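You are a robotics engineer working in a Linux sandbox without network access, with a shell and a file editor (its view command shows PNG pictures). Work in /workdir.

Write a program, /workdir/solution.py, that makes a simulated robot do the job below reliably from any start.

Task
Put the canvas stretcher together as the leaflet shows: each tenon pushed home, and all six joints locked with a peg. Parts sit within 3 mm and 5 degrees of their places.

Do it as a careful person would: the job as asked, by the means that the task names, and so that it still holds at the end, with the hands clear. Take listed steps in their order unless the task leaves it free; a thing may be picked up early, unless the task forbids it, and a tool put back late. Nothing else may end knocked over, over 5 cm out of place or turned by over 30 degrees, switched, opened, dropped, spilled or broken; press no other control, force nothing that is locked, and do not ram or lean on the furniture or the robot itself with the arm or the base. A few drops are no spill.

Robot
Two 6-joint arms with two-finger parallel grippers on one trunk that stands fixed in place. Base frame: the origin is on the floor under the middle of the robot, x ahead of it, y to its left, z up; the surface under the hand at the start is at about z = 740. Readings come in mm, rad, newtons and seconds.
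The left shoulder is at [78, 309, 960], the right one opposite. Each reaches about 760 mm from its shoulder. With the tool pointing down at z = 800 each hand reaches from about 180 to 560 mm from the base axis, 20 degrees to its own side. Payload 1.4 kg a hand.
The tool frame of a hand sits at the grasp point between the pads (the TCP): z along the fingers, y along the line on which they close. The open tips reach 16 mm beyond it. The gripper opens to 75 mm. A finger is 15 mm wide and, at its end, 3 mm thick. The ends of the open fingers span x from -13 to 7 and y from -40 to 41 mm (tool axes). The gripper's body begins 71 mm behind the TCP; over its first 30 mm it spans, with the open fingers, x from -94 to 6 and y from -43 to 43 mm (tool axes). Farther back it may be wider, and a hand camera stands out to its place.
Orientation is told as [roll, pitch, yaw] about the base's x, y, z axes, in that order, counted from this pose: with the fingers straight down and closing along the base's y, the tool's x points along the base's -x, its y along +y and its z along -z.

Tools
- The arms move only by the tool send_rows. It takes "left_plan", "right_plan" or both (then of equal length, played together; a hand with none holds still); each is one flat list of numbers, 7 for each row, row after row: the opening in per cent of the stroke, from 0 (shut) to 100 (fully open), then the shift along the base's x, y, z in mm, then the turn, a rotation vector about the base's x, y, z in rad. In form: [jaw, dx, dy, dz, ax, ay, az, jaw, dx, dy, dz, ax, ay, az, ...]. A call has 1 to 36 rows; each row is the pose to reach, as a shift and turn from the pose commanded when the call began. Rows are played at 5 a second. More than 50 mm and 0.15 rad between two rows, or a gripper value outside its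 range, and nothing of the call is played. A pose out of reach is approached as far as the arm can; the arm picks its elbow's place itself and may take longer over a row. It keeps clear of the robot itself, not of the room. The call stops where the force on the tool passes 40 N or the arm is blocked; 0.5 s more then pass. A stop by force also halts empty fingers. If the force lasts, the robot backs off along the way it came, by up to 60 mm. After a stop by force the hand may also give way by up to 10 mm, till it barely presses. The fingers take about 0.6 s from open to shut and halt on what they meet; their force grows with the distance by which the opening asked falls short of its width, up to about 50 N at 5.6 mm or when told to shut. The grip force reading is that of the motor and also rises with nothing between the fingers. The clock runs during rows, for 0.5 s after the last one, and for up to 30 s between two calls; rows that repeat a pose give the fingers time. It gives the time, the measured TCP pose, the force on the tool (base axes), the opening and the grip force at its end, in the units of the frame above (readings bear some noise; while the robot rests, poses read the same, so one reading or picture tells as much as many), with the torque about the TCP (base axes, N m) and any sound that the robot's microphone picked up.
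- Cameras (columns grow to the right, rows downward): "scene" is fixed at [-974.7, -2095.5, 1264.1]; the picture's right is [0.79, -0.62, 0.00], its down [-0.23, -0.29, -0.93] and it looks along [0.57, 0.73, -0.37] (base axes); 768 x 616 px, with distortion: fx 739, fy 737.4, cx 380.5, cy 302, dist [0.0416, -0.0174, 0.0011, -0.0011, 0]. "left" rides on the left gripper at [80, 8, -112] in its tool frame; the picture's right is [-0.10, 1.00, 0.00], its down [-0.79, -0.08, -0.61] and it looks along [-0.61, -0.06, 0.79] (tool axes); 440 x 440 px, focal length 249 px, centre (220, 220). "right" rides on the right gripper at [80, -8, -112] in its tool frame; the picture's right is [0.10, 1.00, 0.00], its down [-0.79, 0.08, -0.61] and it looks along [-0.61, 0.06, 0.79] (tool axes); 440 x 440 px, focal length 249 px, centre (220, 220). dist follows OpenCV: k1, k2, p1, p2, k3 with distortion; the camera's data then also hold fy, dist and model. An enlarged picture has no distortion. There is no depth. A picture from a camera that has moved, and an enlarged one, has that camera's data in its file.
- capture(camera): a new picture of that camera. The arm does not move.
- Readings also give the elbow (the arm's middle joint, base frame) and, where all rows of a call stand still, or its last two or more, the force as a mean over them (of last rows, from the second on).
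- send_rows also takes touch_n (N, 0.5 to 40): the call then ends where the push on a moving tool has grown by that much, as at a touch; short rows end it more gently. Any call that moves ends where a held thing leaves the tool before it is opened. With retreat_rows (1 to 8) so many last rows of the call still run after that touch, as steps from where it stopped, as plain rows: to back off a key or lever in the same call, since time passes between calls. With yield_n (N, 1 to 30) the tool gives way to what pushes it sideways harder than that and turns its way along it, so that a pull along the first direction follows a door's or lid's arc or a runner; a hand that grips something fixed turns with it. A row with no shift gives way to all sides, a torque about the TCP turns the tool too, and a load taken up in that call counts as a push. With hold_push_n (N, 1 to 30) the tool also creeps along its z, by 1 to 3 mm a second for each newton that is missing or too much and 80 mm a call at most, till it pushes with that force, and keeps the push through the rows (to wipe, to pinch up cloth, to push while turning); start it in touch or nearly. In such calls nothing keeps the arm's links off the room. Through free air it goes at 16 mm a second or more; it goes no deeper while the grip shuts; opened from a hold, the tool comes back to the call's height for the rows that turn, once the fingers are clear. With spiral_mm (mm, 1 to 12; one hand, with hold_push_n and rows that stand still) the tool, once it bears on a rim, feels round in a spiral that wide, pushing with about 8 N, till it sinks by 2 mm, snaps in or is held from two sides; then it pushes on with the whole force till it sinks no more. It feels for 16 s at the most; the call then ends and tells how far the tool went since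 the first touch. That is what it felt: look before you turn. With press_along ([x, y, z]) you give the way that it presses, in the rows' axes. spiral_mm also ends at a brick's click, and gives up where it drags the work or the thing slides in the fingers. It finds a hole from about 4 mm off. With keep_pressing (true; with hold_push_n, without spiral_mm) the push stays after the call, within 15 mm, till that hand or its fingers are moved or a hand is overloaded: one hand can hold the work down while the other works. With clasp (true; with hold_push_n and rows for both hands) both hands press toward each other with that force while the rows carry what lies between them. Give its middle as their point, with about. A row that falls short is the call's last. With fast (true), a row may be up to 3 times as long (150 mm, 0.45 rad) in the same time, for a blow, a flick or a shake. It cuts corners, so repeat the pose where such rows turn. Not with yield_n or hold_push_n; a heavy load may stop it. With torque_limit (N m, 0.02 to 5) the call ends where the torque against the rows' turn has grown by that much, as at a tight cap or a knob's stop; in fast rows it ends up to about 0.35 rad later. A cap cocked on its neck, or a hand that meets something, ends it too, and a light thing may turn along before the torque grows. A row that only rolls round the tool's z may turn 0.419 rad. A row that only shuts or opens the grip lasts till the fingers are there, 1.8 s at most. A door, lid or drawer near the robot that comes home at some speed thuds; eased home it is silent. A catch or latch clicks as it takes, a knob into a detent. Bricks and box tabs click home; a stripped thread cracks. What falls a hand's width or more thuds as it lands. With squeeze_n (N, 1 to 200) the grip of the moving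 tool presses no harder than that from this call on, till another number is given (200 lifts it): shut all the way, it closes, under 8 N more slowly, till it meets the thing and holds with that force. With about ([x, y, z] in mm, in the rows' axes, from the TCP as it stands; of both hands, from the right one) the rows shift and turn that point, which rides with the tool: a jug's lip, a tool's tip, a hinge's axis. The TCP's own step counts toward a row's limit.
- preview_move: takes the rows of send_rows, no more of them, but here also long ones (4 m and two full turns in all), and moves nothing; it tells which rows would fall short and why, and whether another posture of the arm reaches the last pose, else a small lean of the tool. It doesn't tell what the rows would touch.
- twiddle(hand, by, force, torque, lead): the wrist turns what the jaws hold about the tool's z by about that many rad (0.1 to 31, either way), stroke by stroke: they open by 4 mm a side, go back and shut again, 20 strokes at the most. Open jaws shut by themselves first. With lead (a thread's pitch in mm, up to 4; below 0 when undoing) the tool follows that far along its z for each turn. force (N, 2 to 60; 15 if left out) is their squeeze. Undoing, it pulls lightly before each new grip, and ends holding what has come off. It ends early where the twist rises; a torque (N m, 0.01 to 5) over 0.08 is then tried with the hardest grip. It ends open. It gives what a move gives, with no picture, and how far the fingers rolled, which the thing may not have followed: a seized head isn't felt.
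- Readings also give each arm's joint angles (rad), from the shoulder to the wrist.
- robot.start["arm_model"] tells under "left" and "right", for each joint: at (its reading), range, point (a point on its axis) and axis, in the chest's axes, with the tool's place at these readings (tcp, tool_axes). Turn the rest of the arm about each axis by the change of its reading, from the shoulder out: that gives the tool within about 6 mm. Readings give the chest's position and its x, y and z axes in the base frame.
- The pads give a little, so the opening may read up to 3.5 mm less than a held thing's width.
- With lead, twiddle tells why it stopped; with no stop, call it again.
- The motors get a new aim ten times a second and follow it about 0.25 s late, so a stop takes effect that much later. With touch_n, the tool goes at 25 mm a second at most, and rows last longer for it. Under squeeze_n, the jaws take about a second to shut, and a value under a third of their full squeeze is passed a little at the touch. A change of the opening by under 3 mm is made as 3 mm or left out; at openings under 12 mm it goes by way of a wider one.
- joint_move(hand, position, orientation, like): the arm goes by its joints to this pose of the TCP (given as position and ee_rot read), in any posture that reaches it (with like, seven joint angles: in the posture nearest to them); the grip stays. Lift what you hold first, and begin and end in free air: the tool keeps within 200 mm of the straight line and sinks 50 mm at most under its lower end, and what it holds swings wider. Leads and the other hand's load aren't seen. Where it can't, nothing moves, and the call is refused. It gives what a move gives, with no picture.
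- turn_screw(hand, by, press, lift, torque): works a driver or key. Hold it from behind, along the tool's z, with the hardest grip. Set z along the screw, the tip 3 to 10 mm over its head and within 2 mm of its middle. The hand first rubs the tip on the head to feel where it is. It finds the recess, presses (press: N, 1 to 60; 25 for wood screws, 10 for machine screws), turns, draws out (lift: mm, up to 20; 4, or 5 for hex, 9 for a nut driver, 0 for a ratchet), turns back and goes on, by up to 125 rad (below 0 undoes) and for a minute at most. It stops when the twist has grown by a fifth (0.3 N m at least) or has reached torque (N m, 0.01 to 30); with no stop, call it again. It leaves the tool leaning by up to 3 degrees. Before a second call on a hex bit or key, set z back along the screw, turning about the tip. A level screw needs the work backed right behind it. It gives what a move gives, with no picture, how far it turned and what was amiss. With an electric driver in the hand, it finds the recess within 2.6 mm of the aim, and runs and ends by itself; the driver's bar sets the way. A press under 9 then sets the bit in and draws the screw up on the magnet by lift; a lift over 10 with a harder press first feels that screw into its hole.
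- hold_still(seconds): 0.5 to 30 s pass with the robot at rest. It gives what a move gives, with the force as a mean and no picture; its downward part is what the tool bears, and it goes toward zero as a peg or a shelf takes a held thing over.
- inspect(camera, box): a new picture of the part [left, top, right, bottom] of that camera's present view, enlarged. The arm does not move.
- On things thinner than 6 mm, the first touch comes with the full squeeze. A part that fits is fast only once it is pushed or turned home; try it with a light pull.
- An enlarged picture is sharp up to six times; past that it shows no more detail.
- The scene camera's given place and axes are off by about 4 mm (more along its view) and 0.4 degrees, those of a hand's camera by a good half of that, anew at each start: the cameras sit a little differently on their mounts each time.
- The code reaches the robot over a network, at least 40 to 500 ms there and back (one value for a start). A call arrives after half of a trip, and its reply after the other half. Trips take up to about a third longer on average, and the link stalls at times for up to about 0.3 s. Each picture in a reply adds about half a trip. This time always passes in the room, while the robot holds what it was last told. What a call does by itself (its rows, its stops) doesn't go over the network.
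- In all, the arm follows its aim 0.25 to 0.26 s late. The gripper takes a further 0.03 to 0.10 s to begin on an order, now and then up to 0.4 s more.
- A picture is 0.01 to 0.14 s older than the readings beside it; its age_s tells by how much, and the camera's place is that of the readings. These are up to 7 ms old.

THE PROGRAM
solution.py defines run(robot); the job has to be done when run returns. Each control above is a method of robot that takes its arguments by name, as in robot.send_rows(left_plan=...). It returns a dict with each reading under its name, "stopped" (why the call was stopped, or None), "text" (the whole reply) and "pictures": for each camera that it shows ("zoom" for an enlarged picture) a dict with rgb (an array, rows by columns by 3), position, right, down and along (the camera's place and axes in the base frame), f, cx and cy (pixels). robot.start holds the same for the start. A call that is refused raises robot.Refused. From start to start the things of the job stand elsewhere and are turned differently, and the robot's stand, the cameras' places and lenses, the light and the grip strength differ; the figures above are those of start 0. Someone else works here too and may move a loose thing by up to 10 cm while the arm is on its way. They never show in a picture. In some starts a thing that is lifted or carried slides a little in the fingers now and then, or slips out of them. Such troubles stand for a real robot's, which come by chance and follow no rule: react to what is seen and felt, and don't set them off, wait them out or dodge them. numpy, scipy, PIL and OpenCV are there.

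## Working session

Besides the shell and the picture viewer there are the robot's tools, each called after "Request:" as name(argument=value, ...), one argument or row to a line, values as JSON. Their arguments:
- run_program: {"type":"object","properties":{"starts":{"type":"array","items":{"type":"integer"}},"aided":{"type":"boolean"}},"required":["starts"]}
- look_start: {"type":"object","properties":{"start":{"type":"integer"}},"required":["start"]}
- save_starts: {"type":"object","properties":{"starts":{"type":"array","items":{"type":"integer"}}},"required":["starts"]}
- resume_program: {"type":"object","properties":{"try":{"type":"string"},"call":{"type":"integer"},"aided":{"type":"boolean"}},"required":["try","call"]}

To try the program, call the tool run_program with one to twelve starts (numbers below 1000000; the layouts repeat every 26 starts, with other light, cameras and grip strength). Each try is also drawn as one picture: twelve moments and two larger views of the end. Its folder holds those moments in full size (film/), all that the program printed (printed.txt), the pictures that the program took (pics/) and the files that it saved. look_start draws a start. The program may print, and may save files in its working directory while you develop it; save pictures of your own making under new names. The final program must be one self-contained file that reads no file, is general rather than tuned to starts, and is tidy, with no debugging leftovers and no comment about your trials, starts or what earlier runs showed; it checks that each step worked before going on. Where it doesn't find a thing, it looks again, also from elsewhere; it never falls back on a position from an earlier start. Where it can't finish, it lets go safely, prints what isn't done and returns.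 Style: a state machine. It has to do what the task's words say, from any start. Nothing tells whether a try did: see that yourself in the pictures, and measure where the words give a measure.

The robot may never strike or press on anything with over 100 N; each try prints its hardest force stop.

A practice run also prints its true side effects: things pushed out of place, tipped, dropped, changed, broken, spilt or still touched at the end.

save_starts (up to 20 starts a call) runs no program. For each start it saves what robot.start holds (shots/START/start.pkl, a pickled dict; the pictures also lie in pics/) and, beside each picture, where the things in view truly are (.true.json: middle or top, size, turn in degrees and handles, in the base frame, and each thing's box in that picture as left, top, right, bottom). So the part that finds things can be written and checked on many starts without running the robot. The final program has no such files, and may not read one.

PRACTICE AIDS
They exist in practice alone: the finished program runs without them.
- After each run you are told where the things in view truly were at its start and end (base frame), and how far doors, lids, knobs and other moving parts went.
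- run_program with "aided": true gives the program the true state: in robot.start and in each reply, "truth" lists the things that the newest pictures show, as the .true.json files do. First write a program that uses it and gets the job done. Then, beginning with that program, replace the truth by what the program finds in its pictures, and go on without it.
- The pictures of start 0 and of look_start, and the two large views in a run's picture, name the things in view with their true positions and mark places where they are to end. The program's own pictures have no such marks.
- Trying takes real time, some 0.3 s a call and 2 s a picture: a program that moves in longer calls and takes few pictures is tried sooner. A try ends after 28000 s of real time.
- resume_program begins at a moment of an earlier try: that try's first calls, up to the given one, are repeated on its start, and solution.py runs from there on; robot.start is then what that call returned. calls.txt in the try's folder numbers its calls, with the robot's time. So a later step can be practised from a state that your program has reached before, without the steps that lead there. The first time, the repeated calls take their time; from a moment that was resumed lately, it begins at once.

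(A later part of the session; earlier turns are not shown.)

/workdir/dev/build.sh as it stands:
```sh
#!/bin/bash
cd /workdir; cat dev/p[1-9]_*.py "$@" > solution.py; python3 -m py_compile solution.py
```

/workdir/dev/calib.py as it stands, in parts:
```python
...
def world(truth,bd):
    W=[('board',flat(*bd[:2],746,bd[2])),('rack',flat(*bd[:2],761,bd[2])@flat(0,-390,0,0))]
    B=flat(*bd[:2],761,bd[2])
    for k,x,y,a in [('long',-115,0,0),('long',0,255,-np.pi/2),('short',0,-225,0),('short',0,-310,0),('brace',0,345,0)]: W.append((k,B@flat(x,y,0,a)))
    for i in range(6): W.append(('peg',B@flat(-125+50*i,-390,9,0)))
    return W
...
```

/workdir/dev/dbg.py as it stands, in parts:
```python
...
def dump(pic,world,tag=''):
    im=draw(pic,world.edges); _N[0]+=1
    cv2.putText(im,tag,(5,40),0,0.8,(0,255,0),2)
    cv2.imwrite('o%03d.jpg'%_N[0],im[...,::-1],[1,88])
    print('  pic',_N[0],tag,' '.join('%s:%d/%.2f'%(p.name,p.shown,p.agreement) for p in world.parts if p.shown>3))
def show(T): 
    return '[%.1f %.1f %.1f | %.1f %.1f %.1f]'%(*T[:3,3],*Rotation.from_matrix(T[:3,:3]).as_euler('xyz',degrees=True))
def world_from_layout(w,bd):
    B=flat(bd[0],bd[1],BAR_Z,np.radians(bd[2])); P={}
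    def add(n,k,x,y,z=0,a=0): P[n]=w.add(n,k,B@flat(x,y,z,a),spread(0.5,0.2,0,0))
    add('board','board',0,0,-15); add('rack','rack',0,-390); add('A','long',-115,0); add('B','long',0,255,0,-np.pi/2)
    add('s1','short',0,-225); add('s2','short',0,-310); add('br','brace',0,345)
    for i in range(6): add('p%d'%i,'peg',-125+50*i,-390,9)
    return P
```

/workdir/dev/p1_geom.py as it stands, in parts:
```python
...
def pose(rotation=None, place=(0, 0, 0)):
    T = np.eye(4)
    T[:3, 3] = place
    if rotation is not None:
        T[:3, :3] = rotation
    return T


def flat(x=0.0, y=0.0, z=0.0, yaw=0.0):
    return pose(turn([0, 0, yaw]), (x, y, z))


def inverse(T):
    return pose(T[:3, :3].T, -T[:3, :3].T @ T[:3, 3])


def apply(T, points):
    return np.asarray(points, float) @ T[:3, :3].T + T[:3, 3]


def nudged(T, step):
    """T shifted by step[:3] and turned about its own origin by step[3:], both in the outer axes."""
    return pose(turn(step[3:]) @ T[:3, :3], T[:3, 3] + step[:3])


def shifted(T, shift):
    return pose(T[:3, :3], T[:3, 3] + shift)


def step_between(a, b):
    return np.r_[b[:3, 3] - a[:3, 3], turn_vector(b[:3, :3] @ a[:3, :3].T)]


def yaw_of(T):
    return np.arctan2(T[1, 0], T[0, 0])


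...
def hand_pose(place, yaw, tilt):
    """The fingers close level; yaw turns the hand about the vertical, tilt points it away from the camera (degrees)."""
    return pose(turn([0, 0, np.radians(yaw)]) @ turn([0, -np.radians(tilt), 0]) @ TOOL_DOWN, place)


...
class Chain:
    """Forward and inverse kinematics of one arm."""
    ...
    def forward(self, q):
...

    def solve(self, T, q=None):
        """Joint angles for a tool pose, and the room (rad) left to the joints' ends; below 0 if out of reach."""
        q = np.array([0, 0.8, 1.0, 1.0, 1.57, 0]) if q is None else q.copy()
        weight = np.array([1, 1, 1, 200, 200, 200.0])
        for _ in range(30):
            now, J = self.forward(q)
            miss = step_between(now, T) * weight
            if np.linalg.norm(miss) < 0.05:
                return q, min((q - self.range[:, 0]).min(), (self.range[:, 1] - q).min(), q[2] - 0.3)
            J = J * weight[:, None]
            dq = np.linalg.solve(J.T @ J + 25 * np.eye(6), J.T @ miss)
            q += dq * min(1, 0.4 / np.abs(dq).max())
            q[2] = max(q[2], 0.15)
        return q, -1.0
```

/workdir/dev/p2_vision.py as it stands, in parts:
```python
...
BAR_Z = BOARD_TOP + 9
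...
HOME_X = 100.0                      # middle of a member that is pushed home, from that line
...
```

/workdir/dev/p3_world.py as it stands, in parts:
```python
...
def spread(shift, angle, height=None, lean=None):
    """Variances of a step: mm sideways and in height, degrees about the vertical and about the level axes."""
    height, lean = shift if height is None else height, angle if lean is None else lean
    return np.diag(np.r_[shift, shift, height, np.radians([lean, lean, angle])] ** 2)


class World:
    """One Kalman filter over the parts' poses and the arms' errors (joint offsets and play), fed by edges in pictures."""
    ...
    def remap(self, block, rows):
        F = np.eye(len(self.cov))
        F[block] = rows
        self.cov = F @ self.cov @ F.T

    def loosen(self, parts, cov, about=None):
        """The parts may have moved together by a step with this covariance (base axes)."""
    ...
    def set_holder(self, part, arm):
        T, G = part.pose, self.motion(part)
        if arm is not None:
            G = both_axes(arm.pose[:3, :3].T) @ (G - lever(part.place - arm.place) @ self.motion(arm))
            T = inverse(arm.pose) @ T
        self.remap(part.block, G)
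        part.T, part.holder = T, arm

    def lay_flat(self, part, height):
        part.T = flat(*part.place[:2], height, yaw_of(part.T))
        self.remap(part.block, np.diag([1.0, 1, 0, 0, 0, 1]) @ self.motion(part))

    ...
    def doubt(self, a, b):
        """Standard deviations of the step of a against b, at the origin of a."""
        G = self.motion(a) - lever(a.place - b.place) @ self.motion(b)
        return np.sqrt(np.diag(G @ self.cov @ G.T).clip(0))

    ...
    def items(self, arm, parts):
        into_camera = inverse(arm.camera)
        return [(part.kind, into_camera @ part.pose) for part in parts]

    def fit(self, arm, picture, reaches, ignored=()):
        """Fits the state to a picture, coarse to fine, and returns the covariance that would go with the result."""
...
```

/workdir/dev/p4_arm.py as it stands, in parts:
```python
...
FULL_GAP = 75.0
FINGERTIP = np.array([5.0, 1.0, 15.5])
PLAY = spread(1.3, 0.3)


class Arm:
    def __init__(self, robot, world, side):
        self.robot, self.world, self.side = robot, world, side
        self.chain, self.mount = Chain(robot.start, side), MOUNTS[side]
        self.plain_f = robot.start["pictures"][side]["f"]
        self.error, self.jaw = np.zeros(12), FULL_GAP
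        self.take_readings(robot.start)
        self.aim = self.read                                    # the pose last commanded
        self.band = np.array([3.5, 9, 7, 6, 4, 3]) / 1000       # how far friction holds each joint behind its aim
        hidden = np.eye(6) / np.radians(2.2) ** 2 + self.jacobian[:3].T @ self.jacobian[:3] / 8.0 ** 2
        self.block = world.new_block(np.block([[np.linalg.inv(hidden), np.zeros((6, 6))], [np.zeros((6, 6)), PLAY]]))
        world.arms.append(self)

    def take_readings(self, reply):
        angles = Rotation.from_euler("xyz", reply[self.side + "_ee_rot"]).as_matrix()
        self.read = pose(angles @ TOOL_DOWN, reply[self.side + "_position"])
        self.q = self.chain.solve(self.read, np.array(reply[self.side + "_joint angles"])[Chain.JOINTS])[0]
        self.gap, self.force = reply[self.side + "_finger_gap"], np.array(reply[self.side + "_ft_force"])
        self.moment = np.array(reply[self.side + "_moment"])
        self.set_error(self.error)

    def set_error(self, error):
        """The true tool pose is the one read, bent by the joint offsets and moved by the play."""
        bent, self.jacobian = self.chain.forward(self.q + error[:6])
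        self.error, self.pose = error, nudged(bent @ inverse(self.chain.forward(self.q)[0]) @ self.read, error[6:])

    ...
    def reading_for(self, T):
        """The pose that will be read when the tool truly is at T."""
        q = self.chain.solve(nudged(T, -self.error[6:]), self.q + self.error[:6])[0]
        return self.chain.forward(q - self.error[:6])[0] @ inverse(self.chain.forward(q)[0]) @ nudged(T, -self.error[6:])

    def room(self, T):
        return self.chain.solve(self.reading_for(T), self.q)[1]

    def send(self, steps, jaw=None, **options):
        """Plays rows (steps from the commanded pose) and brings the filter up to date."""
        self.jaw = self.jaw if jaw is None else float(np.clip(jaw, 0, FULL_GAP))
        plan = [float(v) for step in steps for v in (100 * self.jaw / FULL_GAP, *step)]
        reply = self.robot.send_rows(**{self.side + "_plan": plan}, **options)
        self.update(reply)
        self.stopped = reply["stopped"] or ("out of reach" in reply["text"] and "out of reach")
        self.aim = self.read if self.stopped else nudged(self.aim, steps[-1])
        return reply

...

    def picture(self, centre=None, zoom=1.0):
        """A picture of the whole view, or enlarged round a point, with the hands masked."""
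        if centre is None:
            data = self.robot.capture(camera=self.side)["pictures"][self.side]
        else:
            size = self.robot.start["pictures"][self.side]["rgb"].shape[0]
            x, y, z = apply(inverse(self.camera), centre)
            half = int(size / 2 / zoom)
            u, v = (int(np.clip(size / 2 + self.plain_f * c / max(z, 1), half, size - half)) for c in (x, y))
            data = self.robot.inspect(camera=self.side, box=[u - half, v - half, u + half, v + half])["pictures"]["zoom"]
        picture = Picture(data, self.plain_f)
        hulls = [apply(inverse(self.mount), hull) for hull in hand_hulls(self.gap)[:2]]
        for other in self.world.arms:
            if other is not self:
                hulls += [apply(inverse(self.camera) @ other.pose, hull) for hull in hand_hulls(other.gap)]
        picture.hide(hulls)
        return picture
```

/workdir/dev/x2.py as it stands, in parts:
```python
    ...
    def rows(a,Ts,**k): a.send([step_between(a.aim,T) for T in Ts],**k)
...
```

```bash
cd /workdir; grep -E "^(free|press|side|touch|zero|up|hold|stopped)" runs/012_start3/printed.txt | cut -c1-200
```

```text
free read [574.7 -32.8 787.2] aim-read [ 5.3  2.8 12.8] [ 0.69 -1.53 -0.52] F [ 0.5 -0.3  0.7] dq [  1.03 -14.59 -14.94  -1.48   4.77   9.13] tau [-0.26 -0.46 -0.3  -0.12  0.06 -0.05] False
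press read [575.5 -33.5 784.4] aim-read [ 4.5  3.5 10.6] [ 0.69 -1.53 -0.41] F [-5.5 -2.1  0.7] dq [  2.71 -26.08  17.   -21.7    4.64   8.81] tau [ 0.38  0.59  1.09  1.32 -0.12  0.12] False
press read [575.  -32.6 778.7] aim-read [ 5.   2.6 11.3] [ 0.6  -1.46 -0.52] F [-0.1 -0.1 -0.5] dq [  1.19 -18.44  -1.62  -9.03   5.58   8.98] tau [-0.01  0.31  0.19  0.06 -0.   -0.  ] False
press read [576.6 -32.  777.3] aim-read [3.4 2.  7.7] [ 0.52 -1.11 -0.54] F [-0.6  0.1  0.3] dq [  1.11 -23.64  21.99 -21.4    4.48   9.75] tau [ 0.21 -0.08  0.03  0.1  -0.06  0.02] False
press read [576.5 -31.8 773.2] aim-read [3.5 1.8 6.8] [ 0.52 -1.11 -0.54] F [-1.  -0.7 -0.1] dq [  0.71 -23.51  25.29 -24.77   4.33   9.37] tau [-0.06  0.28  0.32  0.29  0.02 -0.01] False
press read [576.3 -32.  768.5] aim-read [3.7 2.  6.5] [ 0.6  -1.18 -0.54] F [-1.5 -0.2  0.1] dq [  0.62 -25.99  31.93 -30.77   3.54   9.59] tau [ 0.3   0.21  0.32  0.33 -0.1   0.05] False
press read [576.7 -32.  768.4] aim-read [3.3 2.  1.6] [ 0.46 -1.   -0.52] F [-0.1  1.1  1.4] dq [  1.17 -13.68  25.61 -32.71   4.34   9.42] tau [ 0.61 -0.81 -0.47 -0.11 -0.15  0.02] False
press read [577.5 -31.6 768.3] aim-read [ 2.5  1.6 -3.3] [ 0.42 -0.96 -0.52] F [-1.7 -0.8  2. ] dq [  1.28 -20.43  58.53 -57.97   4.76   9.38] tau [ 0.03 -0.68 -0.06  0.43 -0.05  0.07] False
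press read [579.2 -30.6 767.8] aim-read [ 0.8  0.6 -7.8] [ 0.2  -0.51 -0.54] F [-1.9 -0.3  4.3] dq [  1.02 -14.1   61.78 -58.76   4.75   9.48] tau [ 0.35 -1.99 -0.78  0.29 -0.14  0.08] False
press read [580.3 -29.7 767.7] aim-read [ -0.3  -0.3 -12.7] [-0.03 -0.25 -0.52] F [-1.7 -0.9  5. ] dq [  0.92  -8.41  68.36 -65.01   6.05   8.35] tau [ 0.02 -2.37 -0.98  0.27 -0.05  0.01] False
press read [580.8 -29.3 767.4] aim-read [ -0.8  -0.7 -17.4] [-0.11  0.02 -0.44] F [-3.2 -1.1  5.8] dq [  0.35   5.26  58.37 -63.75   4.57   6.98] tau [ 0.32 -2.59 -0.9   0.52 -0.19  0.07] False
press read [582.6 -28.8 767.1] aim-read [ -2.6  -1.2 -22.1] [-0.32  0.4  -0.37] F [-0.6 -1.2  7.9] dq [  1.03  11.49  62.7  -66.63   4.69   6.25] tau [-0.46 -4.21 -2.11 -0.14  0.05 -0.01] False
press read [584.3 -27.6 766.8] aim-read [ -4.3  -2.4 -26.8] [-0.66  0.88 -0.47] F [-2.6 -1.3  7.6] dq [  1.03  22.77  56.1  -61.29   6.9    7.15] tau [ 0.02 -3.69 -1.56  0.31 -0.1   0.07] False
press read [586.2 -26.5 766.5] aim-read [ -6.2  -3.5 -31.5] [-0.83  1.3  -0.37] F [-3.9 -1.7  9.1] dq [  0.56  26.8   64.69 -65.62   5.63   5.22] tau [ 0.15 -4.31 -1.72  0.51 -0.17  0.12] False
press read [587.5 -26.4 766.3] aim-read [ -7.5  -3.6 -36.3] [-1.05  1.67 -0.41] F [-3.4 -3.   9.7] dq [  1.6   42.1   50.93 -59.96   6.76   6.59] tau [-0.64 -4.61 -1.86  0.51  0.08  0.03] False
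press read [588.9 -25.5 766.1] aim-read [ -8.9  -4.5 -41.1] [-1.25  1.97 -0.35] F [-4.3 -2.  10.8] dq [  1.46  48.49  55.43 -64.43   7.1    5.26] tau [ 0.15 -5.18 -2.13  0.51 -0.14  0.05] False
press read [592.1 -23.7 765.6] aim-read [-12.1  -6.3 -45.6] [-1.46  2.34 -0.39] F [-4.  -1.2 12.7] dq [  1.28  28.92 110.96 -92.9    7.73   5.44] tau [ 0.44 -6.49 -2.99  0.17 -0.26  0.12] False
side read [594.7 -20.1 766.9] aim-read [-14.7  -1.9 -46.9] [-1.67  2.53  0.07] F [-2.4 -2.4 12.5] dq [  10.48   12.43  147.57 -108.4     9.54    5.86] tau [-0.57 -6.58 -3.2  -0.02  0.   -0.02] False
side read [597.3 -23.1 765.2] aim-read [-17.3 -14.9 -45.2] [-3.05  4.02 -0.67] F [-9.2 -3.2 11.5] dq [ -4.6   43.75  68.33 -25.6   19.05  -1.21] tau [ 0.77 -4.88 -1.33  1.31 -0.38  0.25] False
side read [596.4 -20.4 765.6] aim-read [-16.4  -9.6 -45.6] [-2.83  3.39 -0.57] F [-3.7 -2.5 12.1] dq [  3.59  41.2   77.71 -44.98  22.29   4.61] tau [-0.31 -6.12 -2.76  0.22 -0.11  0.07] False
side read [598.6 -22.2 767.2] aim-read [-10.6  -7.8 -47.2] [-2.49  2.8  -0.31] F [-2.5 -0.9 11.8] dq [  1.38  93.36 -20.63  -9.89  19.02  -1.37] tau [ 0.22 -6.31 -3.14 -0.13 -0.25  0.07] False
side read [597.7 -18.7 765.3] aim-read [-25.7 -11.3 -45.3] [-3.7   5.31 -0.62] F [-9.1 -5.1 11.1] dq [ 8.11 44.98 59.37  5.62 23.4   9.66] tau [-0.13 -4.58 -1.02  1.38 -0.15  0.08] False
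side read [598.4 -19.5 765.7] aim-read [-18.4 -10.5 -45.7] [-2.98  3.83 -0.55] F [-0.4  0.3 12.2] dq [  3.39  36.08  86.15 -40.19  21.12   4.49] tau [ 0.24 -7.08 -3.91 -0.84 -0.25  0.05] False
free read [573.9 -33.3 786.9] aim-read [ 6.1  3.3 13.1] [ 0.92 -1.52 -0.45] F [0.  0.4 0.3] dq [  0.01  -2.86 -39.35   9.65   0.49   8.43] tau [ 0.2  -0.2  -0.13 -0.06 -0.06  0.02] False
stopped in row 5 (right hand): the force on the tool changed by as much as was asked; the commanded pose now lies on the row's line, as far along as the tool got
touch read [576.7 -31.9 780.1] aim-read [0. 0. 0.] [0. 0. 0.] F [2.4 1.1 0.2] dq [0. 0. 0. 0. 0. 0.] tau [-0.12 -0.58 -0.68 -0.64  0.05 -0.02] stopped in row 5 (right hand): the force on the tool chan
zero read [576.8 -31.9 780.2] aim-read [-0.1  0.  -0.1] [0. 0. 0.] F [1.7 1.7 0. ] dq [ 0.08 -1.37  3.17 -1.75  0.03  0.07] tau [ 0.44 -0.4  -0.52 -0.53 -0.12 -0.03] False
up30 read [577.4 -27.7 816.8] aim-read [0. 0. 0.] [0. 0. 0.] F [-1.4 -2.1  1.5] dq [-0.    0.17 -0.34  0.17 -0.   -0.  ] tau [-0.67 -0.63 -0.14  0.34  0.15 -0.06] out of reach
hold read [579.  -26.5 779.9] aim-read [0. 0. 0.] [0. 0. 0.] F [ 0.  -1.6  1. ] dq [0. 0. 0. 0. 0. 0.] tau [-0.8  -0.38 -0.08  0.17  0.2  -0.06] out of reach
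zero read [578.3 -26.8 779.8] aim-read [0.7 0.3 0.1] [ 0.16 -0.26 -0.05] F [0.9 0.6 0. ] dq [ -0.16  -8.14  17.18 -14.21  -0.09   0.75] tau [ 0.07 -0.18 -0.23 -0.24 -0.03 -0.01] False
up40 read [575.5 -26.6 818.5] aim-read [3.5 0.1 1.4] [-0.13 -0.16  0.08] F [-0.3 -0.5  2. ] dq [ -1.7  -38.6   75.96 -41.75   1.96  -3.83] tau [-0.15 -1.09 -0.54 -0.03  0.02 -0.04] False
free read [579.2 130.1 799.7] aim-read [ 0.8 -0.1  0.3] [-0.11 -0.06 -0.12] F [-0.8  0.5 -0.6] dq [-1.14  0.45 -1.52 -1.78 -2.85 -2.18] tau [-0.12  0.49  0.53  0.28  0.02 -0.04] False
press read [579.8 129.4 798.2] aim-read [ 0.2  0.6 -3.2] [-0.07  0.19 -0.11] F [-0.4 -0.6  0.5] dq [-2.33  6.63  0.22 -5.43 -4.54 -2.3 ] tau [ 0.37 -0.23 -0.11 -0.01 -0.08  0.02] False
press read [579.9 129.7 793.9] aim-read [ 0.1  0.3 -3.9] [ 0.    0.22 -0.14] F [-1.6 -0.1  0.2] dq [-1.45  8.76 -0.82 -5.71 -3.55 -2.68] tau [ 0.27  0.18  0.46  0.32 -0.03 -0.01] False
press read [579.3 129.3 787.8] aim-read [ 0.7  0.7 -2.8] [-0.11  0.06 -0.08] F [-0.4 -0.4 -0.1] dq [-2.75  6.41  0.08 -7.55 -4.11 -2.42] tau [ 0.29  0.09  0.1   0.05 -0.11  0.01] False
press read [580.6 129.  783.9] aim-read [-0.6  1.  -3.9] [ 0.02  0.29 -0.16] F [0.3 0.3 0.4] dq [-2.26  6.33  3.34 -6.68 -4.36 -3.57] tau [-0.21 -0.21 -0.16 -0.05  0.08 -0.02] False
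press read [580.7 128.9 778.6] aim-read [-0.7  1.1 -3.6] [ 0.1   0.32 -0.08] F [-0.2 -0.6  0.5] dq [-1.87  6.34  1.63 -3.48 -2.5  -2.55] tau [ 0.34 -0.26 -0.17 -0.05 -0.08  0.03] False
press read [580.5 129.4 771.8] aim-read [-0.5  0.6 -1.8] [ 0.01  0.22 -0.09] F [-0.3 -0.4  0.1] dq [-1.36  2.7   1.13 -1.1  -2.92 -1.67] tau [ 0.24 -0.02  0.01  0.02 -0.06  0.02] False
press read [581.5 129.1 771.5] aim-read [-1.5  0.9 -6.5] [ 0.09  0.56 -0.23] F [-1.2  1.1  1.5] dq [-1.7  11.75  2.27 -6.21 -5.4  -3.55] tau [-0.38 -0.43  0.13  0.23  0.2  -0.08] False
press read [583.4 128.7 771.3] aim-read [ -3.4   1.3 -11.3] [ 0.18  1.14 -0.23] F [-2.1  0.4  2.1] dq [-1.72 20.75  1.15 -3.3  -7.77 -1.57] tau [ 0.14 -0.68  0.09  0.23  0.1  -0.05] False
press read [584.6 128.1 770.8] aim-read [ -4.6   1.9 -15.8] [ 0.31  1.56 -0.28] F [-2.5  0.9  3.4] dq [-2.22 29.86  0.24 -4.2  -9.34 -2.29] tau [-0.03 -1.26 -0.12  0.21  0.22 -0.1 ] False
press read [592.4 125.3 770.6] aim-read [-12.4   4.7 -20.6] [ 1.06  3.66 -0.46] F [0.  0.3 2.4] dq [ -2.21  28.87   3.24  32.25 -13.89  -2.74] tau [-0.16 -1.24 -0.71 -0.23  0.17 -0.03] False
press read [596.5 124.  770.4] aim-read [-16.5   6.  -25.4] [ 1.45  4.69 -0.53] F [-0.9  0.6  4. ] dq [ -1.73  33.4    5.67  44.84 -15.41  -2.13] tau [-0.16 -1.96 -0.94 -0.27  0.25 -0.02] False
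press read [600.3 122.4 770.1] aim-read [-20.3   7.6 -30.1] [ 1.81  5.61 -0.57] F [-0.4  0.3  4.6] dq [ -1.82  37.46   9.71  54.   -16.52  -2.11] tau [-0.05 -2.38 -1.31 -0.44  0.22 -0.04] False
press read [603.3 121.1 769.8] aim-read [-23.3   8.9 -34.8] [ 2.12  6.19 -0.53] F [-1.7 -0.1  6.8] dq [ -1.43  42.71  15.02  55.12 -15.4   -1.6 ] tau [ 0.36 -3.27 -1.57 -0.39  0.08  0.04] False
press read [603.3 120.9 769.6] aim-read [-23.3   9.1 -39.6] [ 2.12  6.19 -0.48] F [-2.1  1.8  7.2] dq [ -1.64  54.82  13.55  44.83 -14.88  -0.92] tau [-0.49 -3.25 -1.29 -0.2   0.27 -0.08] False
press read [605.  119.6 769.3] aim-read [-25.   10.4 -44.3] [ 2.14  6.18 -0.07] F [-2.4  1.7  9.4] dq [ -1.5   61.71  21.61  32.98 -10.09   5.22] tau [-0.29 -4.12 -1.65 -0.14  0.14 -0.17] False
press read [605.8 118.2 769.2] aim-read [-25.8  11.8 -49.2] [2.23 6.21 0.3 ] F [-2.5  2.3 12. ] dq [-2.13 72.06 23.36 24.06 -5.5   9.61] tau [-0.52 -5.34 -2.25 -0.25  0.17 -0.22] False
free read [579.  130.2 799.8] aim-read [ 1.  -0.2  0.2] [-0.11 -0.06  0.28] F [ 0.5  0.2 -1. ] dq [-0.23  3.34 -7.28  4.74  1.72  5.22] tau [-0.21  0.47  0.21  0.04 -0.01  0.02] False
stopped in row 13 (left hand): the force on the tool changed by as much as was asked; the commanded pose now lies on the row's line, as far along as the tool got
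touch read [585.4 129.  772.9] aim-read [0. 0. 0.] [0. 0. 0.] F [ 1.1 -0.2 -0.4] dq [0. 0. 0. 0. 0. 0.] tau [-0.07 -0.   -0.26 -0.19  0.02 -0.  ] stopped in row 13 (left hand): the force on the tool c
zero read [585.4 129.  772.8] aim-read [0.  0.  0.1] [ 0.   -0.    0.11] F [ 0.7 -0.5  0.4] dq [ 0.27  0.29 -1.27  2.03  1.36  2.09] tau [ 0.14 -0.36 -0.41 -0.21 -0.06  0.04] False
up30 read [583.2 129.7 799.4] aim-read [ 2.2 -0.7  3.5] [ 0.11 -0.51  0.15] F [-0.9  0.3  0. ] dq [ 1.42 -1.55 -7.91  2.1   6.68 -0.  ] tau [ 0.02  0.14  0.31  0.19 -0.01 -0.03] False
hold read [609.7 115.2 768.6] aim-read [-26.5  14.5   6.8] [2.52 5.46 1.64] F [-4.6  1.8 15.7] dq [ -0.17 -67.5   41.14 143.28  18.75  24.44] tau [ 0.3  -6.4  -2.23  0.29 -0.41 -0.26] False
zero read [609.8 115.1 768.6] aim-read [-0.1  0.1  0. ] [0. 0. 0.] F [-4.1  1.7 16.5] dq [-0.1  -0.44  0.92 -0.51 -0.07 -0.08] tau [ 0.28 -6.95 -2.68  0.08 -0.37 -0.28] False
up40 read [598.4 125.4 770.7] aim-read [ 11.3 -10.2  37.9] [-1.35 -1.46 -2.02] F [-0.4  1.1  2.3] dq [  0.7  -55.06 -49.6   61.21 -31.26 -21.12] tau [-0.5  -1.08 -0.47 -0.11  0.27 -0.07] False
```

```bash
cd /workdir && cat dev/p[1-9]_*.py > /tmp/lib.py && python3 - <<'EOF'
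import sys,pickle; sys.path.insert(0,'/tmp')
from lib import *
np.set_printoptions(precision=2,suppress=True,linewidth=170)
st=pickle.load(open('shots/3/start.pkl','rb'))
c=Chain(st,'right'); print(c.range); print(c.points); print(c.axes); print(c.at); print(c.tool)
for p,y,t in [((580,-30,800),50,25),((574.7,-32.8,787.2),50,24),((576.3,-32,768.5),50,24),((590,-70,810),0,30),((540,-70,810),0,25)]:
    print(p,c.solve(hand_pose(p,y,t)))
print(c.forward(np.array([0,.8,1,1,1.57,0]))[1])
print(st['text'][:1500])
EOF
grep -E "right_joint angles|out of reach|reach" runs/012_start3/printed.txt | cut -c1-250; python3 -c "
import json;[print(t) for t in json.load(open('/workdir/shots/3/pics/000_right.true.json'))['things'] if 'board' in t['name']]"; grep -h -o '{"name": "stretcher work board"[^}]*}' shots/*/pics/*.true.json | head -3
```

```text
[[-2.58  3.02]
 [-1.54  2.06]
 [ 0.03  3.05]
 [-1.54  1.54]
 [ 0.03  3.11]
 [-2.06  2.06]]
[[  60.  -300.   919.3]
 [  75.  -313.2  960.2]
 [  87.8 -324.6 1223.6]
 [ 275.9 -491.4 1244. ]
 [ 305.9 -518.  1170.4]
 [ 276.3 -492.3 1134.7]]
[[ 0.    0.    1.  ]
 [ 0.66  0.75  0.  ]
 [ 0.66  0.75  0.  ]
 [ 0.66  0.75  0.  ]
 [-0.75  0.66 -0.01]
 [-0.   -0.01 -1.  ]]
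[-0.73  0.06  1.67  1.4   1.58 -0.72]
[[  -1.      0.     -0.    232.1 ]
 [   0.      1.     -0.01 -494.  ]
 [   0.     -0.01   -1.   1003.8 ]
 [   0.      0.      0.      1.  ]]
(580, -30, 800) (array([ 0.46,  1.35,  0.39,  1.  ,  1.4 , -0.38]), np.float64(0.09418345685195739))
(574.7, -32.8, 787.2) (array([ 0.46,  1.3 ,  0.53,  0.93,  1.41, -0.38]), np.float64(0.2260881549691653))
(576.3, -32, 768.5) (array([ 0.46,  1.34,  0.53,  0.88,  1.41, -0.38]), np.float64(0.23335198892565684))
(590, -70, 810) (array([0.44, 1.09, 0.89, 0.68, 1.79, 0.39]), np.float64(0.5888553060703388))
(540, -70, 810) (array([0.47, 0.94, 1.14, 0.67, 1.76, 0.43]), np.float64(0.839422158095116))
[[  -0.13  -54.49 -238.38 -241.13    0.04   -0.01]
 [ 500.6    -0.     -0.01   -0.01 -166.37   44.  ]
 [   0.   -480.61 -291.25  -39.04   -0.11    0.03]
 [   0.     -0.     -0.     -0.     -0.94    0.33]
 [   0.      1.      1.      1.     -0.      0.  ]
 [   1.      0.     -0.     -0.     -0.33   -0.94]]
time: 0.0
left_position: [286.2, 427.2, 971.2]
left_ee_rot: [0.012, -0.003, 0.0]
left_ft_force: [0.4, 0.5, 0.0]
left_moment: [0.03, 0.02, 0.0]
left_finger_gap: 74.9
left_finger_force: 0.2
left_joint angles: [-0.435, 0.093, 0.0, 1.763, 1.278, 1.58, -0.435]
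left_elbow: [101.0, 318.8, 1223.2]
right_position: [231.8, -494.1, 1003.6]
right_ee_rot: [-0.014, 0.002, -0.002]
right_ft_force: [0.3, -0.3, 0.3]
right_moment: [0.02, -0.03, 0.0]
right_finger_gap: 74.9
right_finger_force: 0.1
right_joint angles: [-0.726, 0.065, 0.0, 1.665, 1.403, 1.581, -0.723]
right_elbow: [88.2, -325.2, 1223.0]
chest position: [0.0, -0.0, 960.2]
chest axes: [[1.0, -0.0004, 0.0], [0.0004, 1.0, 0.0], [0.0, 0.0, 1.0]]
right_joint angles: [0.457, 1.358, 0.0, 0.442, 0.962, 1.398, -0.389]
up30 read [577.4 -27.7 816.8] aim-read [0. 0. 0.] [0. 0. 0.] F [-1.4 -2.1  1.5] dq [-0.    0.17 -0.34  0.17 -0.   -0.  ] tau [-0.67 -0.63 -0.14  0.34  0.15 -0.06] out of reach
right_joint angles: [0.466, 1.358, 0.0, 0.447, 0.937, 1.408, -0.384]
right hand out of reach, approached as far as the arm can: row 4 (row 4: joint 3 at its end (1 is at the shoulder); short by 0.0 mm and 0.0 rad)
hold read [579.  -26.5 779.9] aim-read [0. 0. 0.] [0. 0. 0.] F [ 0.  -1.6  1. ] dq [0. 0. 0. 0. 0. 0.] tau [-0.8  -0.38 -0.08  0.17  0.2  -0.06] out of reach
right_joint angles: [-0.143, 0.316, 0.0, 1.787, 0.874, 1.545, -0.136]
right_joint angles: [-0.143, 0.316, 0.0, 1.787, 0.874, 1.545, -0.136]
{"name": "stretcher work board", "centre": [572.0, 43.0, 755.0], "size": [860.0, 320.0, 30.0], "yaw": -92.0, "tilt": 0, "foot_top_z": [740.0, 770.0], "box": [0, 165, 440, 318]}
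{"name": "stretcher work board", "centre": [572.0, 43.0, 755.0], "size": [860.0, 320.0, 30.0], "yaw": -92.0, "tilt": 0, "foot_top_z": [740.0, 770.0], "box": [248, 221, 440, 336]}
{"name": "stretcher work board", "centre": [572.0, 43.0, 755.0], "size": [860.0, 320.0, 30.0], "yaw": -92.0, "tilt": 0, "foot_top_z": [740.0, 770.0], "box": [334, 147, 525, 202]}
```

```bash
cd /workdir && python3 - <<'EOF'
s=open('dev/p1_geom.py').read()
s=s.replace("q[2] - 0.3)","q[2] - 0.55)")
s=s.replace('''def yaw_of(T):''','''def line(a, b, pace=30.0):
    """Poses from a to b, at most pace mm apart."""
    step = step_between(a, b)
    n = int(max(1, np.ceil(np.linalg.norm(step[:3]) / pace), np.ceil(np.linalg.norm(step[3:]) / 0.11)))
    return [nudged(a, step * (i + 1) / n) for i in range(n)]


def yaw_of(T):''')
s=s.replace('''    def solve(self, T, q=None):''','''    def bent(self, T, q, change):
        """What becomes of the tool pose T, reached at the angles q, when these change."""
        return self.forward(q + change)[0] @ inverse(self.forward(q)[0]) @ T

    def solve(self, T, q=None):''')
open('dev/p1_geom.py','w').write(s)
s=open('dev/p4_arm.py').read()
a=s.index("    def send(self"); b=s.index("    def picture(self")
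s=s[:a]+'''    def rows(self, poses):
        return [float(v) for T in poses for v in (100 * self.jaw / FULL_GAP, *step_between(self.aim, T))]

    def shaken(self, aim, size=1.0):
        """Poses that swing each joint less and less about its aim, so that friction leaves it there."""
        q = self.chain.solve(aim, self.q)[0]
        return [self.chain.bent(aim, q, SWING * k * (-1) ** i) for i, k in enumerate(np.linspace(size, 0, 14))]

    def update(self, reply, ordered):
        before = self.read
        self.take_readings(reply)
        moved = step_between(before, self.read)
        way = np.linalg.norm(moved[:3]) + 150 * np.linalg.norm(moved[3:]) + (8 if ordered else 0)
        kept, play = np.exp(-way / 300), slice(self.block.start + 6, self.block.stop)
        self.world.remap(play, kept * np.eye(len(self.world.cov))[play])
        self.world.cov[play, play] += (1 - kept ** 2) * PLAY
        self.set_error(np.r_[self.error[:6], kept * self.error[6:]])

    def move(self, *goals, jaw=None, pace=30.0, shake=False):
        """Goes in straight lines through the true poses."""
        self.jaw = self.jaw if jaw is None else jaw
        poses = [self.aim]
        for T in goals:
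            poses += line(poses[-1], self.reading_for(T), pace)
        reply = play({self: poses[1:] + (self.shaken(poses[-1]) if shake else poses[-1:])})
        if shake:
            self.aim = self.read
        return reply

    def settle(self, T, tolerance=1.0, tries=3, **options):
        """Moves until the readings say that the tool is at T."""
        for _ in range(tries):
            self.move(T, shake=True, **options)
            miss = step_between(self.pose, T)
            if np.linalg.norm(miss[:3] * [1, 1, 0.6]) + 60 * np.linalg.norm(miss[3:]) < tolerance + 0.3:
                break

    def set_jaw(self, jaw, rows=4):
        self.jaw = jaw
        return play({self: [self.aim] * rows})

    def give(self, force, point):
        """How far the soft joints give when the tool exerts this force at a point."""
        return self.jacobian.T @ np.r_[force, np.cross(point - self.place, force)] / STIFFNESS

'''+s[b:]
s=s.replace("        self.band = np.array([3.5, 9, 7, 6, 4, 3]) / 1000       # how far friction holds each joint behind its aim\n","")
s=s.replace("PLAY = spread(1.3, 0.3)\n","PLAY = spread(1.3, 0.3)\nSWING = np.array([1, -1, 1, -1, 1, 1]) * 0.022\nSTIFFNESS = np.array([80, 80, 80, 10, 10, 10]) * 1000.0        # N mm a rad\n")
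s=s.rstrip()+'''


def play(plans, **options):
    """Plays lists of commanded poses, of one arm or both together."""
    first = next(iter(plans))
    for start in range(0, max(map(len, plans.values())), 36):
        count = min(36, max(map(len, plans.values())) - start)
        parts = {arm: (poses[start:] + poses[-1:] * count)[:count] for arm, poses in plans.items()}
        reply = first.robot.send_rows(**{arm.side + "_plan": arm.rows(poses) for arm, poses in parts.items()}, **options)
        for arm in first.world.arms:
            arm.update(reply, arm in plans)
        for arm, poses in parts.items():
            arm.aim = arm.read if reply["stopped"] else poses[-1]
        notes = reply["text"].split("chest axes")[1].split("\\n")[1:]
        if notes: print("   !!", notes)
        if reply["stopped"]:
            break
    return reply


'''
open('dev/p4_arm.py','w').write(s)
EOF
cat > dev/xh.py <<'EOF'
class X:
    def __init__(s,robot,bd):
        s.robot=robot; s.w=w=World(); s.L=L=Arm(robot,w,'left'); s.R=R=Arm(robot,w,'right'); s.P=world_from_layout(w,bd)
        R.move(hand_pose((400,-350,900),0,10),hand_pose((480,-250,880),0,10)); s.look(R,(30,20,12,7,4,2.5))
        L.move(hand_pose((400,350,900),0,10),hand_pose((500,250,880),0,15)); s.look(L,(30,20,12,7,4,2.5))
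    def look(s,a,reaches=(8,4,2.5),tag='',**k):
        pic=a.picture(**k); s.w.cov=s.w.fit(a,pic,[r*pic.zoom**.7 for r in reaches]); dump(pic,s.w,tag); return pic
    def settle(s,a,T,**k):
        a.settle(T,**k); m=step_between(a.pose,T); print('  settle',m[:3],np.degrees(m[3:]))
    def grab(s,a,part,local,yaw,tilt,jaw=62):
        def T(h): return hand_pose(apply(part.pose,local)+[0,0,h],np.degrees(yaw_of(part.pose))+yaw,tilt)
        a.move(T(50),jaw=jaw); s.look(a,(16,8,4,2.5)); s.settle(a,T(22),tries=1); s.look(a); s.settle(a,T(1)); s.look(a)
        a.set_jaw(0); print('gap',a.gap,a.force)
        s.w.loosen([part],spread(1.5,1.5,0.5,1)); s.look(a); s.w.set_holder(part,a); s.w.loosen([part],spread(0.5,0.5))
EOF
cat > dev/x3.py <<'EOF'
def run(robot):
    x=X(robot,(555,61,-1)); w,L,R,P=x.w,x.L,x.R,x.P; A=P['A']; s=P['s1']
    x.grab(R,s,(35,0,10.5),0,35)
    R.move(shifted(R.pose,(0,0,30))); x.look(R); print('in hand',show(s.T),'world',show(s.pose))
    def goal(d,z=0.5): return A.pose@flat(HOME_X+d,-130,z)@inverse(s.T)
    print('room',R.room(goal(40,20)),R.room(goal(36)))
    R.move(goal(40,20)); x.look(R); x.settle(R,goal(36,3),tries=1); x.look(R)
    x.settle(R,goal(36)); x.look(R); print('rel',show(inverse(A.pose)@s.pose),w.doubt(s,A))
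    for d in (22,7):
        R.move(goal(d),pace=4); w.loosen([A],spread(3,1.5,0,0)); w.loosen([s],spread(0.3,0.3)); x.look(R); print('rel',show(inverse(A.pose)@s.pose),'A',show(A.pose),R.force)
    def back(d,h): return hand_pose(apply(A.pose,(-20-13.5-d,-130+7,9.5+h)),np.degrees(yaw_of(A.pose))-30,48)
    L.move(hand_pose((380,100,880),-20,30),jaw=0); x.look(L,(20,12,7,4,2.5)); L.move(back(25,25)); x.look(L,(20,12,7,4,2.5))
    x.settle(L,back(10,1)); x.look(L); x.settle(L,back(2,0)); x.look(L)
    n=A.pose[:3,0]; goals={L:L.read,R:R.read}; bias={L:np.zeros(6),R:np.zeros(6)}; dirs={L:n,R:-n}
    q0={a:a.q.copy() for a in goals}; cq={a:np.zeros(6) for a in goals}; log=[]
    for F in (2,4,6,8,10,12,14,16,19,22,25,28):
        plans={}
        for a in goals:
            miss=step_between(a.read,goals[a])
            if a is R: goals[a]=shifted(goals[a],-n*(miss[:3]@n)); miss=step_between(a.read,goals[a])
            q=a.chain.solve(goals[a],a.q)[0]; bias[a]+=0.5*(q-a.q)
            pt=apply(a.pose,(-5,0,11)) if a is L else apply(a.pose,(-3,0,6))
            aim=a.chain.bent(goals[a],q,a.give(F*dirs[a],pt)+bias[a]); cq[a]=q+a.give(F*dirs[a],pt)+bias[a]
            st=step_between(a.aim,aim); plans[a]=[nudged(a.aim,st*min(1,(i+1)/5)) for i in range(8)]
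        r=play(plans); w.loosen([A],spread(3,1.5,1,1)); w.loosen([s],spread(0.5,0.5)); w.cov[R.block,R.block]+=np.diag([0]*6+[1,1,1,1e-4,1e-4,1e-4]); x.look(R,(12,7,4,2.5))
        print('F',F,'rel',show(inverse(A.pose)@s.pose),'A',show(A.pose))
        for a in goals:
            m=step_between(goals[a],a.read); tau=a.jacobian.T@np.r_[a.force/1000,a.moment]
            print('    ',a.side,'off',m[:3],np.degrees(m[3:]),'F',a.force,'dq',1000*(cq[a]-a.q),'tau',tau,'bias',1000*bias[a])
        if r['stopped']: break
    robot.capture(camera='left'); robot.inspect(camera='scene',box=[280,40,460,220])
    play({a:[nudged(a.aim,step_between(a.aim,goals[a])*(i+1)/12) for i in range(12)] for a in goals})
    L.move(shifted(L.pose,(-20,0,60)))
    R.set_jaw(60); w.set_holder(s,None); w.lay_flat(s,BAR_Z); w.lay_flat(A,BAR_Z); w.loosen([s],spread(2,1,0,0)); w.loosen([A],spread(2,1,0,0))
    R.move(shifted(R.pose,(-50,0,50))); x.look(R,(16,8,4,2.5)); print('rel',show(inverse(A.pose)@s.pose))
EOF
dev/build.sh dev/dbg.py dev/xh.py dev/x3.py
```

```text
(no output)
```

Request:
run_program(
  starts=[3],
)

```text
start 3: the program ran to its end; ended at 89 s after 58 calls; force stops 0; side effects: none; picture: runs/013_start3/film.png
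truly, at the start (base frame, mm): long stretcher bar middle [440.0, 63.0, 761.0], turned -91.0 degrees; long stretcher bar middle [559.0, 316.0, 761.0], turned 179.0 degrees; short stretcher bar middle [551.0, -164.0, 761.0], turned -91.0 degrees; short stretcher bar middle [549.0, -249.0, 761.0], turned -91.0 degrees; narrow cross brace middle [561.0, 406.0, 761.0], turned -91.0 degrees; locking peg middle [423.0, -327.0, 768.0], turned -91.0 degrees; locking peg middle [473.0, -328.0, 768.0], turned -91.0 degrees; locking peg middle [523.0, -329.0, 768.0], turned -91.0 degrees; locking peg middle [573.0, -330.0, 768.0], turned -91.0 degrees; locking peg middle [623.0, -330.0, 768.0], turned -91.0 degrees; locking peg middle [673.0, -331.0, 768.0], turned -91.0 degrees
truly, at the end (base frame, mm): long stretcher bar middle [434.0, 59.0, 761.0], turned -92.0 degrees; long stretcher bar middle [559.0, 316.0, 761.0], turned 179.0 degrees; short stretcher bar middle [529.0, -76.0, 761.0], turned -93.0 degrees; short stretcher bar middle [549.0, -249.0, 761.0], turned -91.0 degrees; narrow cross brace middle [561.0, 406.0, 761.0], turned -91.0 degrees; locking peg middle [423.0, -327.0, 768.0], turned -91.0 degrees; locking peg middle [473.0, -328.0, 768.0], turned -91.0 degrees; locking peg middle [523.0, -329.0, 768.0], turned -91.0 degrees; locking peg middle [573.0, -330.0, 768.0], turned -91.0 degrees; locking peg middle [623.0, -330.0, 768.0], turned -91.0 degrees; locking peg middle [673.0, -331.0, 768.0], turned -91.0 degrees; stretcher work board middle [555.0, 61.0, 755.0], turned -91.0 degrees; stretcher leaflet middle [870.0, 60.0, 873.0], turned -90.0 degrees; small cup painting middle [565.0, -130.0, 420.0], turned -90.0 degrees; ledge peg middle [481.0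, -90.0, 371.0], turned -90.0 degrees; ledge peg middle [481.0, -30.0, 371.0], turned -90.0 degrees

F 8 rel [95.8 -131.4 0.2 | -0.3 -0.4 0.7] A [439.8 61.7 761.0 | 0.0 0.0 -1.6]
     left off [ 9.7 -4.3 13. ] [-1.52 -2.36  1.06] F [-4.2  0.   0.3] dq [-24.01   5.24 -11.1  -40.75  34.81  -7.73] tau [ 1.55  0.5   1.09  0.62 -0.53  0.11] bias [  9.46   4.75   6.84  34.36 -31.15   6.41]
     right off [-4.25 -2.98 -1.7 ] [-0.53  0.62 -0.12] F [ 5.5 -0.8 -0.4] dq [ 27.38  17.39  27.   138.6  -55.37   4.38] tau [-1.71 -0.63 -1.38 -0.97  0.45  0.02] bias [  2.76  -6.3   13.85 -16.87   2.8    3.39]
  pic 21  board:51/1.00 s1:67/1.00 s2:4/0.68
F 10 rel [93.6 -131.5 2.3 | 0.0 -0.9 0.8] A [439.8 61.7 761.0 | 0.0 0.0 -1.6]
     left off [10.3 -5.2 14.7] [-1.97 -2.4   1.02] F [-9.1  2.   3.9] dq [-30.65  11.89 -13.86 -48.08  50.31 -13.  ] tau [ 2.59 -0.59  1.56  0.77 -0.64  0.16] bias [ 10.61  11.14  10.7   47.53 -42.26   6.83]
     right off [-2.19 -3.09 -0.3 ] [-0.24  0.05 -0.05] F [10.5 -0.3 -1.2] dq [ 37.52  21.38  35.51 183.89 -68.26   9.3 ] tau [-2.55 -1.08 -2.73 -1.96  0.69 -0.02] bias [  4.78 -10.33  20.46 -25.93   1.81   5.16]
  pic 22  board:52/0.96 s1:67/0.97 s2:5/0.64
F 12 rel [92.3 -131.1 3.7 | -0.2 -1.1 0.8] A [439.8 61.7 761.0 | 0.0 0.0 -1.6]
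     left off [10.5 -4.9 14.5] [-1.82 -2.36  0.75] F [-10.1   1.9   6.3] dq [-36.34  16.81 -16.01 -59.28  67.94 -12.33] tau [ 3.01 -1.59  1.09  0.58 -0.76  0.2 ] bias [ 12.47  19.01  14.28  62.51 -51.07   6.28]
     right off [-1.29 -2.75  0.3 ] [-0.43 -0.06 -0.06] F [11.1 -2.3 -1. ] dq [ 44.68  24.38  46.91 219.69 -86.32  12.89] tau [-3.54 -1.11 -2.66 -1.89  0.93 -0.22] bias [  6.96  -8.66  16.75 -24.66   1.32   7.61]
   !! ['stops so far: 1', 'stopped in row 3 (left hand): the arm was blocked (hand on something outside); the commanded pose is now the measured one']
  pic 23  board:50/1.00 s1:62/1.00
F 14 rel [99.5 -131.0 6.1 | -0.3 -0.9 0.7] A [439.8 61.7 761.0 | 0.0 0.0 -1.6]
     left off [ 4.9 -5.9 11.2] [-1.51 -1.05  0.07] F [ 0.1 -1.4  0.6] dq [-47.2   21.32 -16.96 -92.35  98.37 -20.46] tau [ 0.46 -0.42 -0.55 -0.24 -0.17  0.04] bias [ 15.12  26.83  18.14  76.73 -57.86   8.23]
     right off [ 7.82 -3.09  4.8 ] [-0.31 -2.29 -0.4 ] F [-0.3 -0.4 -0.4] dq [  55.1    31.43   52.02  295.   -117.41   21.83] tau [-0.18  0.15  0.13 -0.01  0.1   0.03] bias [  8.18  -6.73  13.56 -23.95  -1.37  10.14]
   !! ['stops so far: 1']
   !! ['stops so far: 1']
   !! ['stops so far: 1']
   !! ['stops so far: 1']
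  pic 24  board:65/1.00 rack:17/1.00 A:6/0.17 s1:107/0.98 s2:45/0.89 p5:7/1.00
rel [92.2 -136.6 0.0 | 0.0 0.0 -0.8]
```

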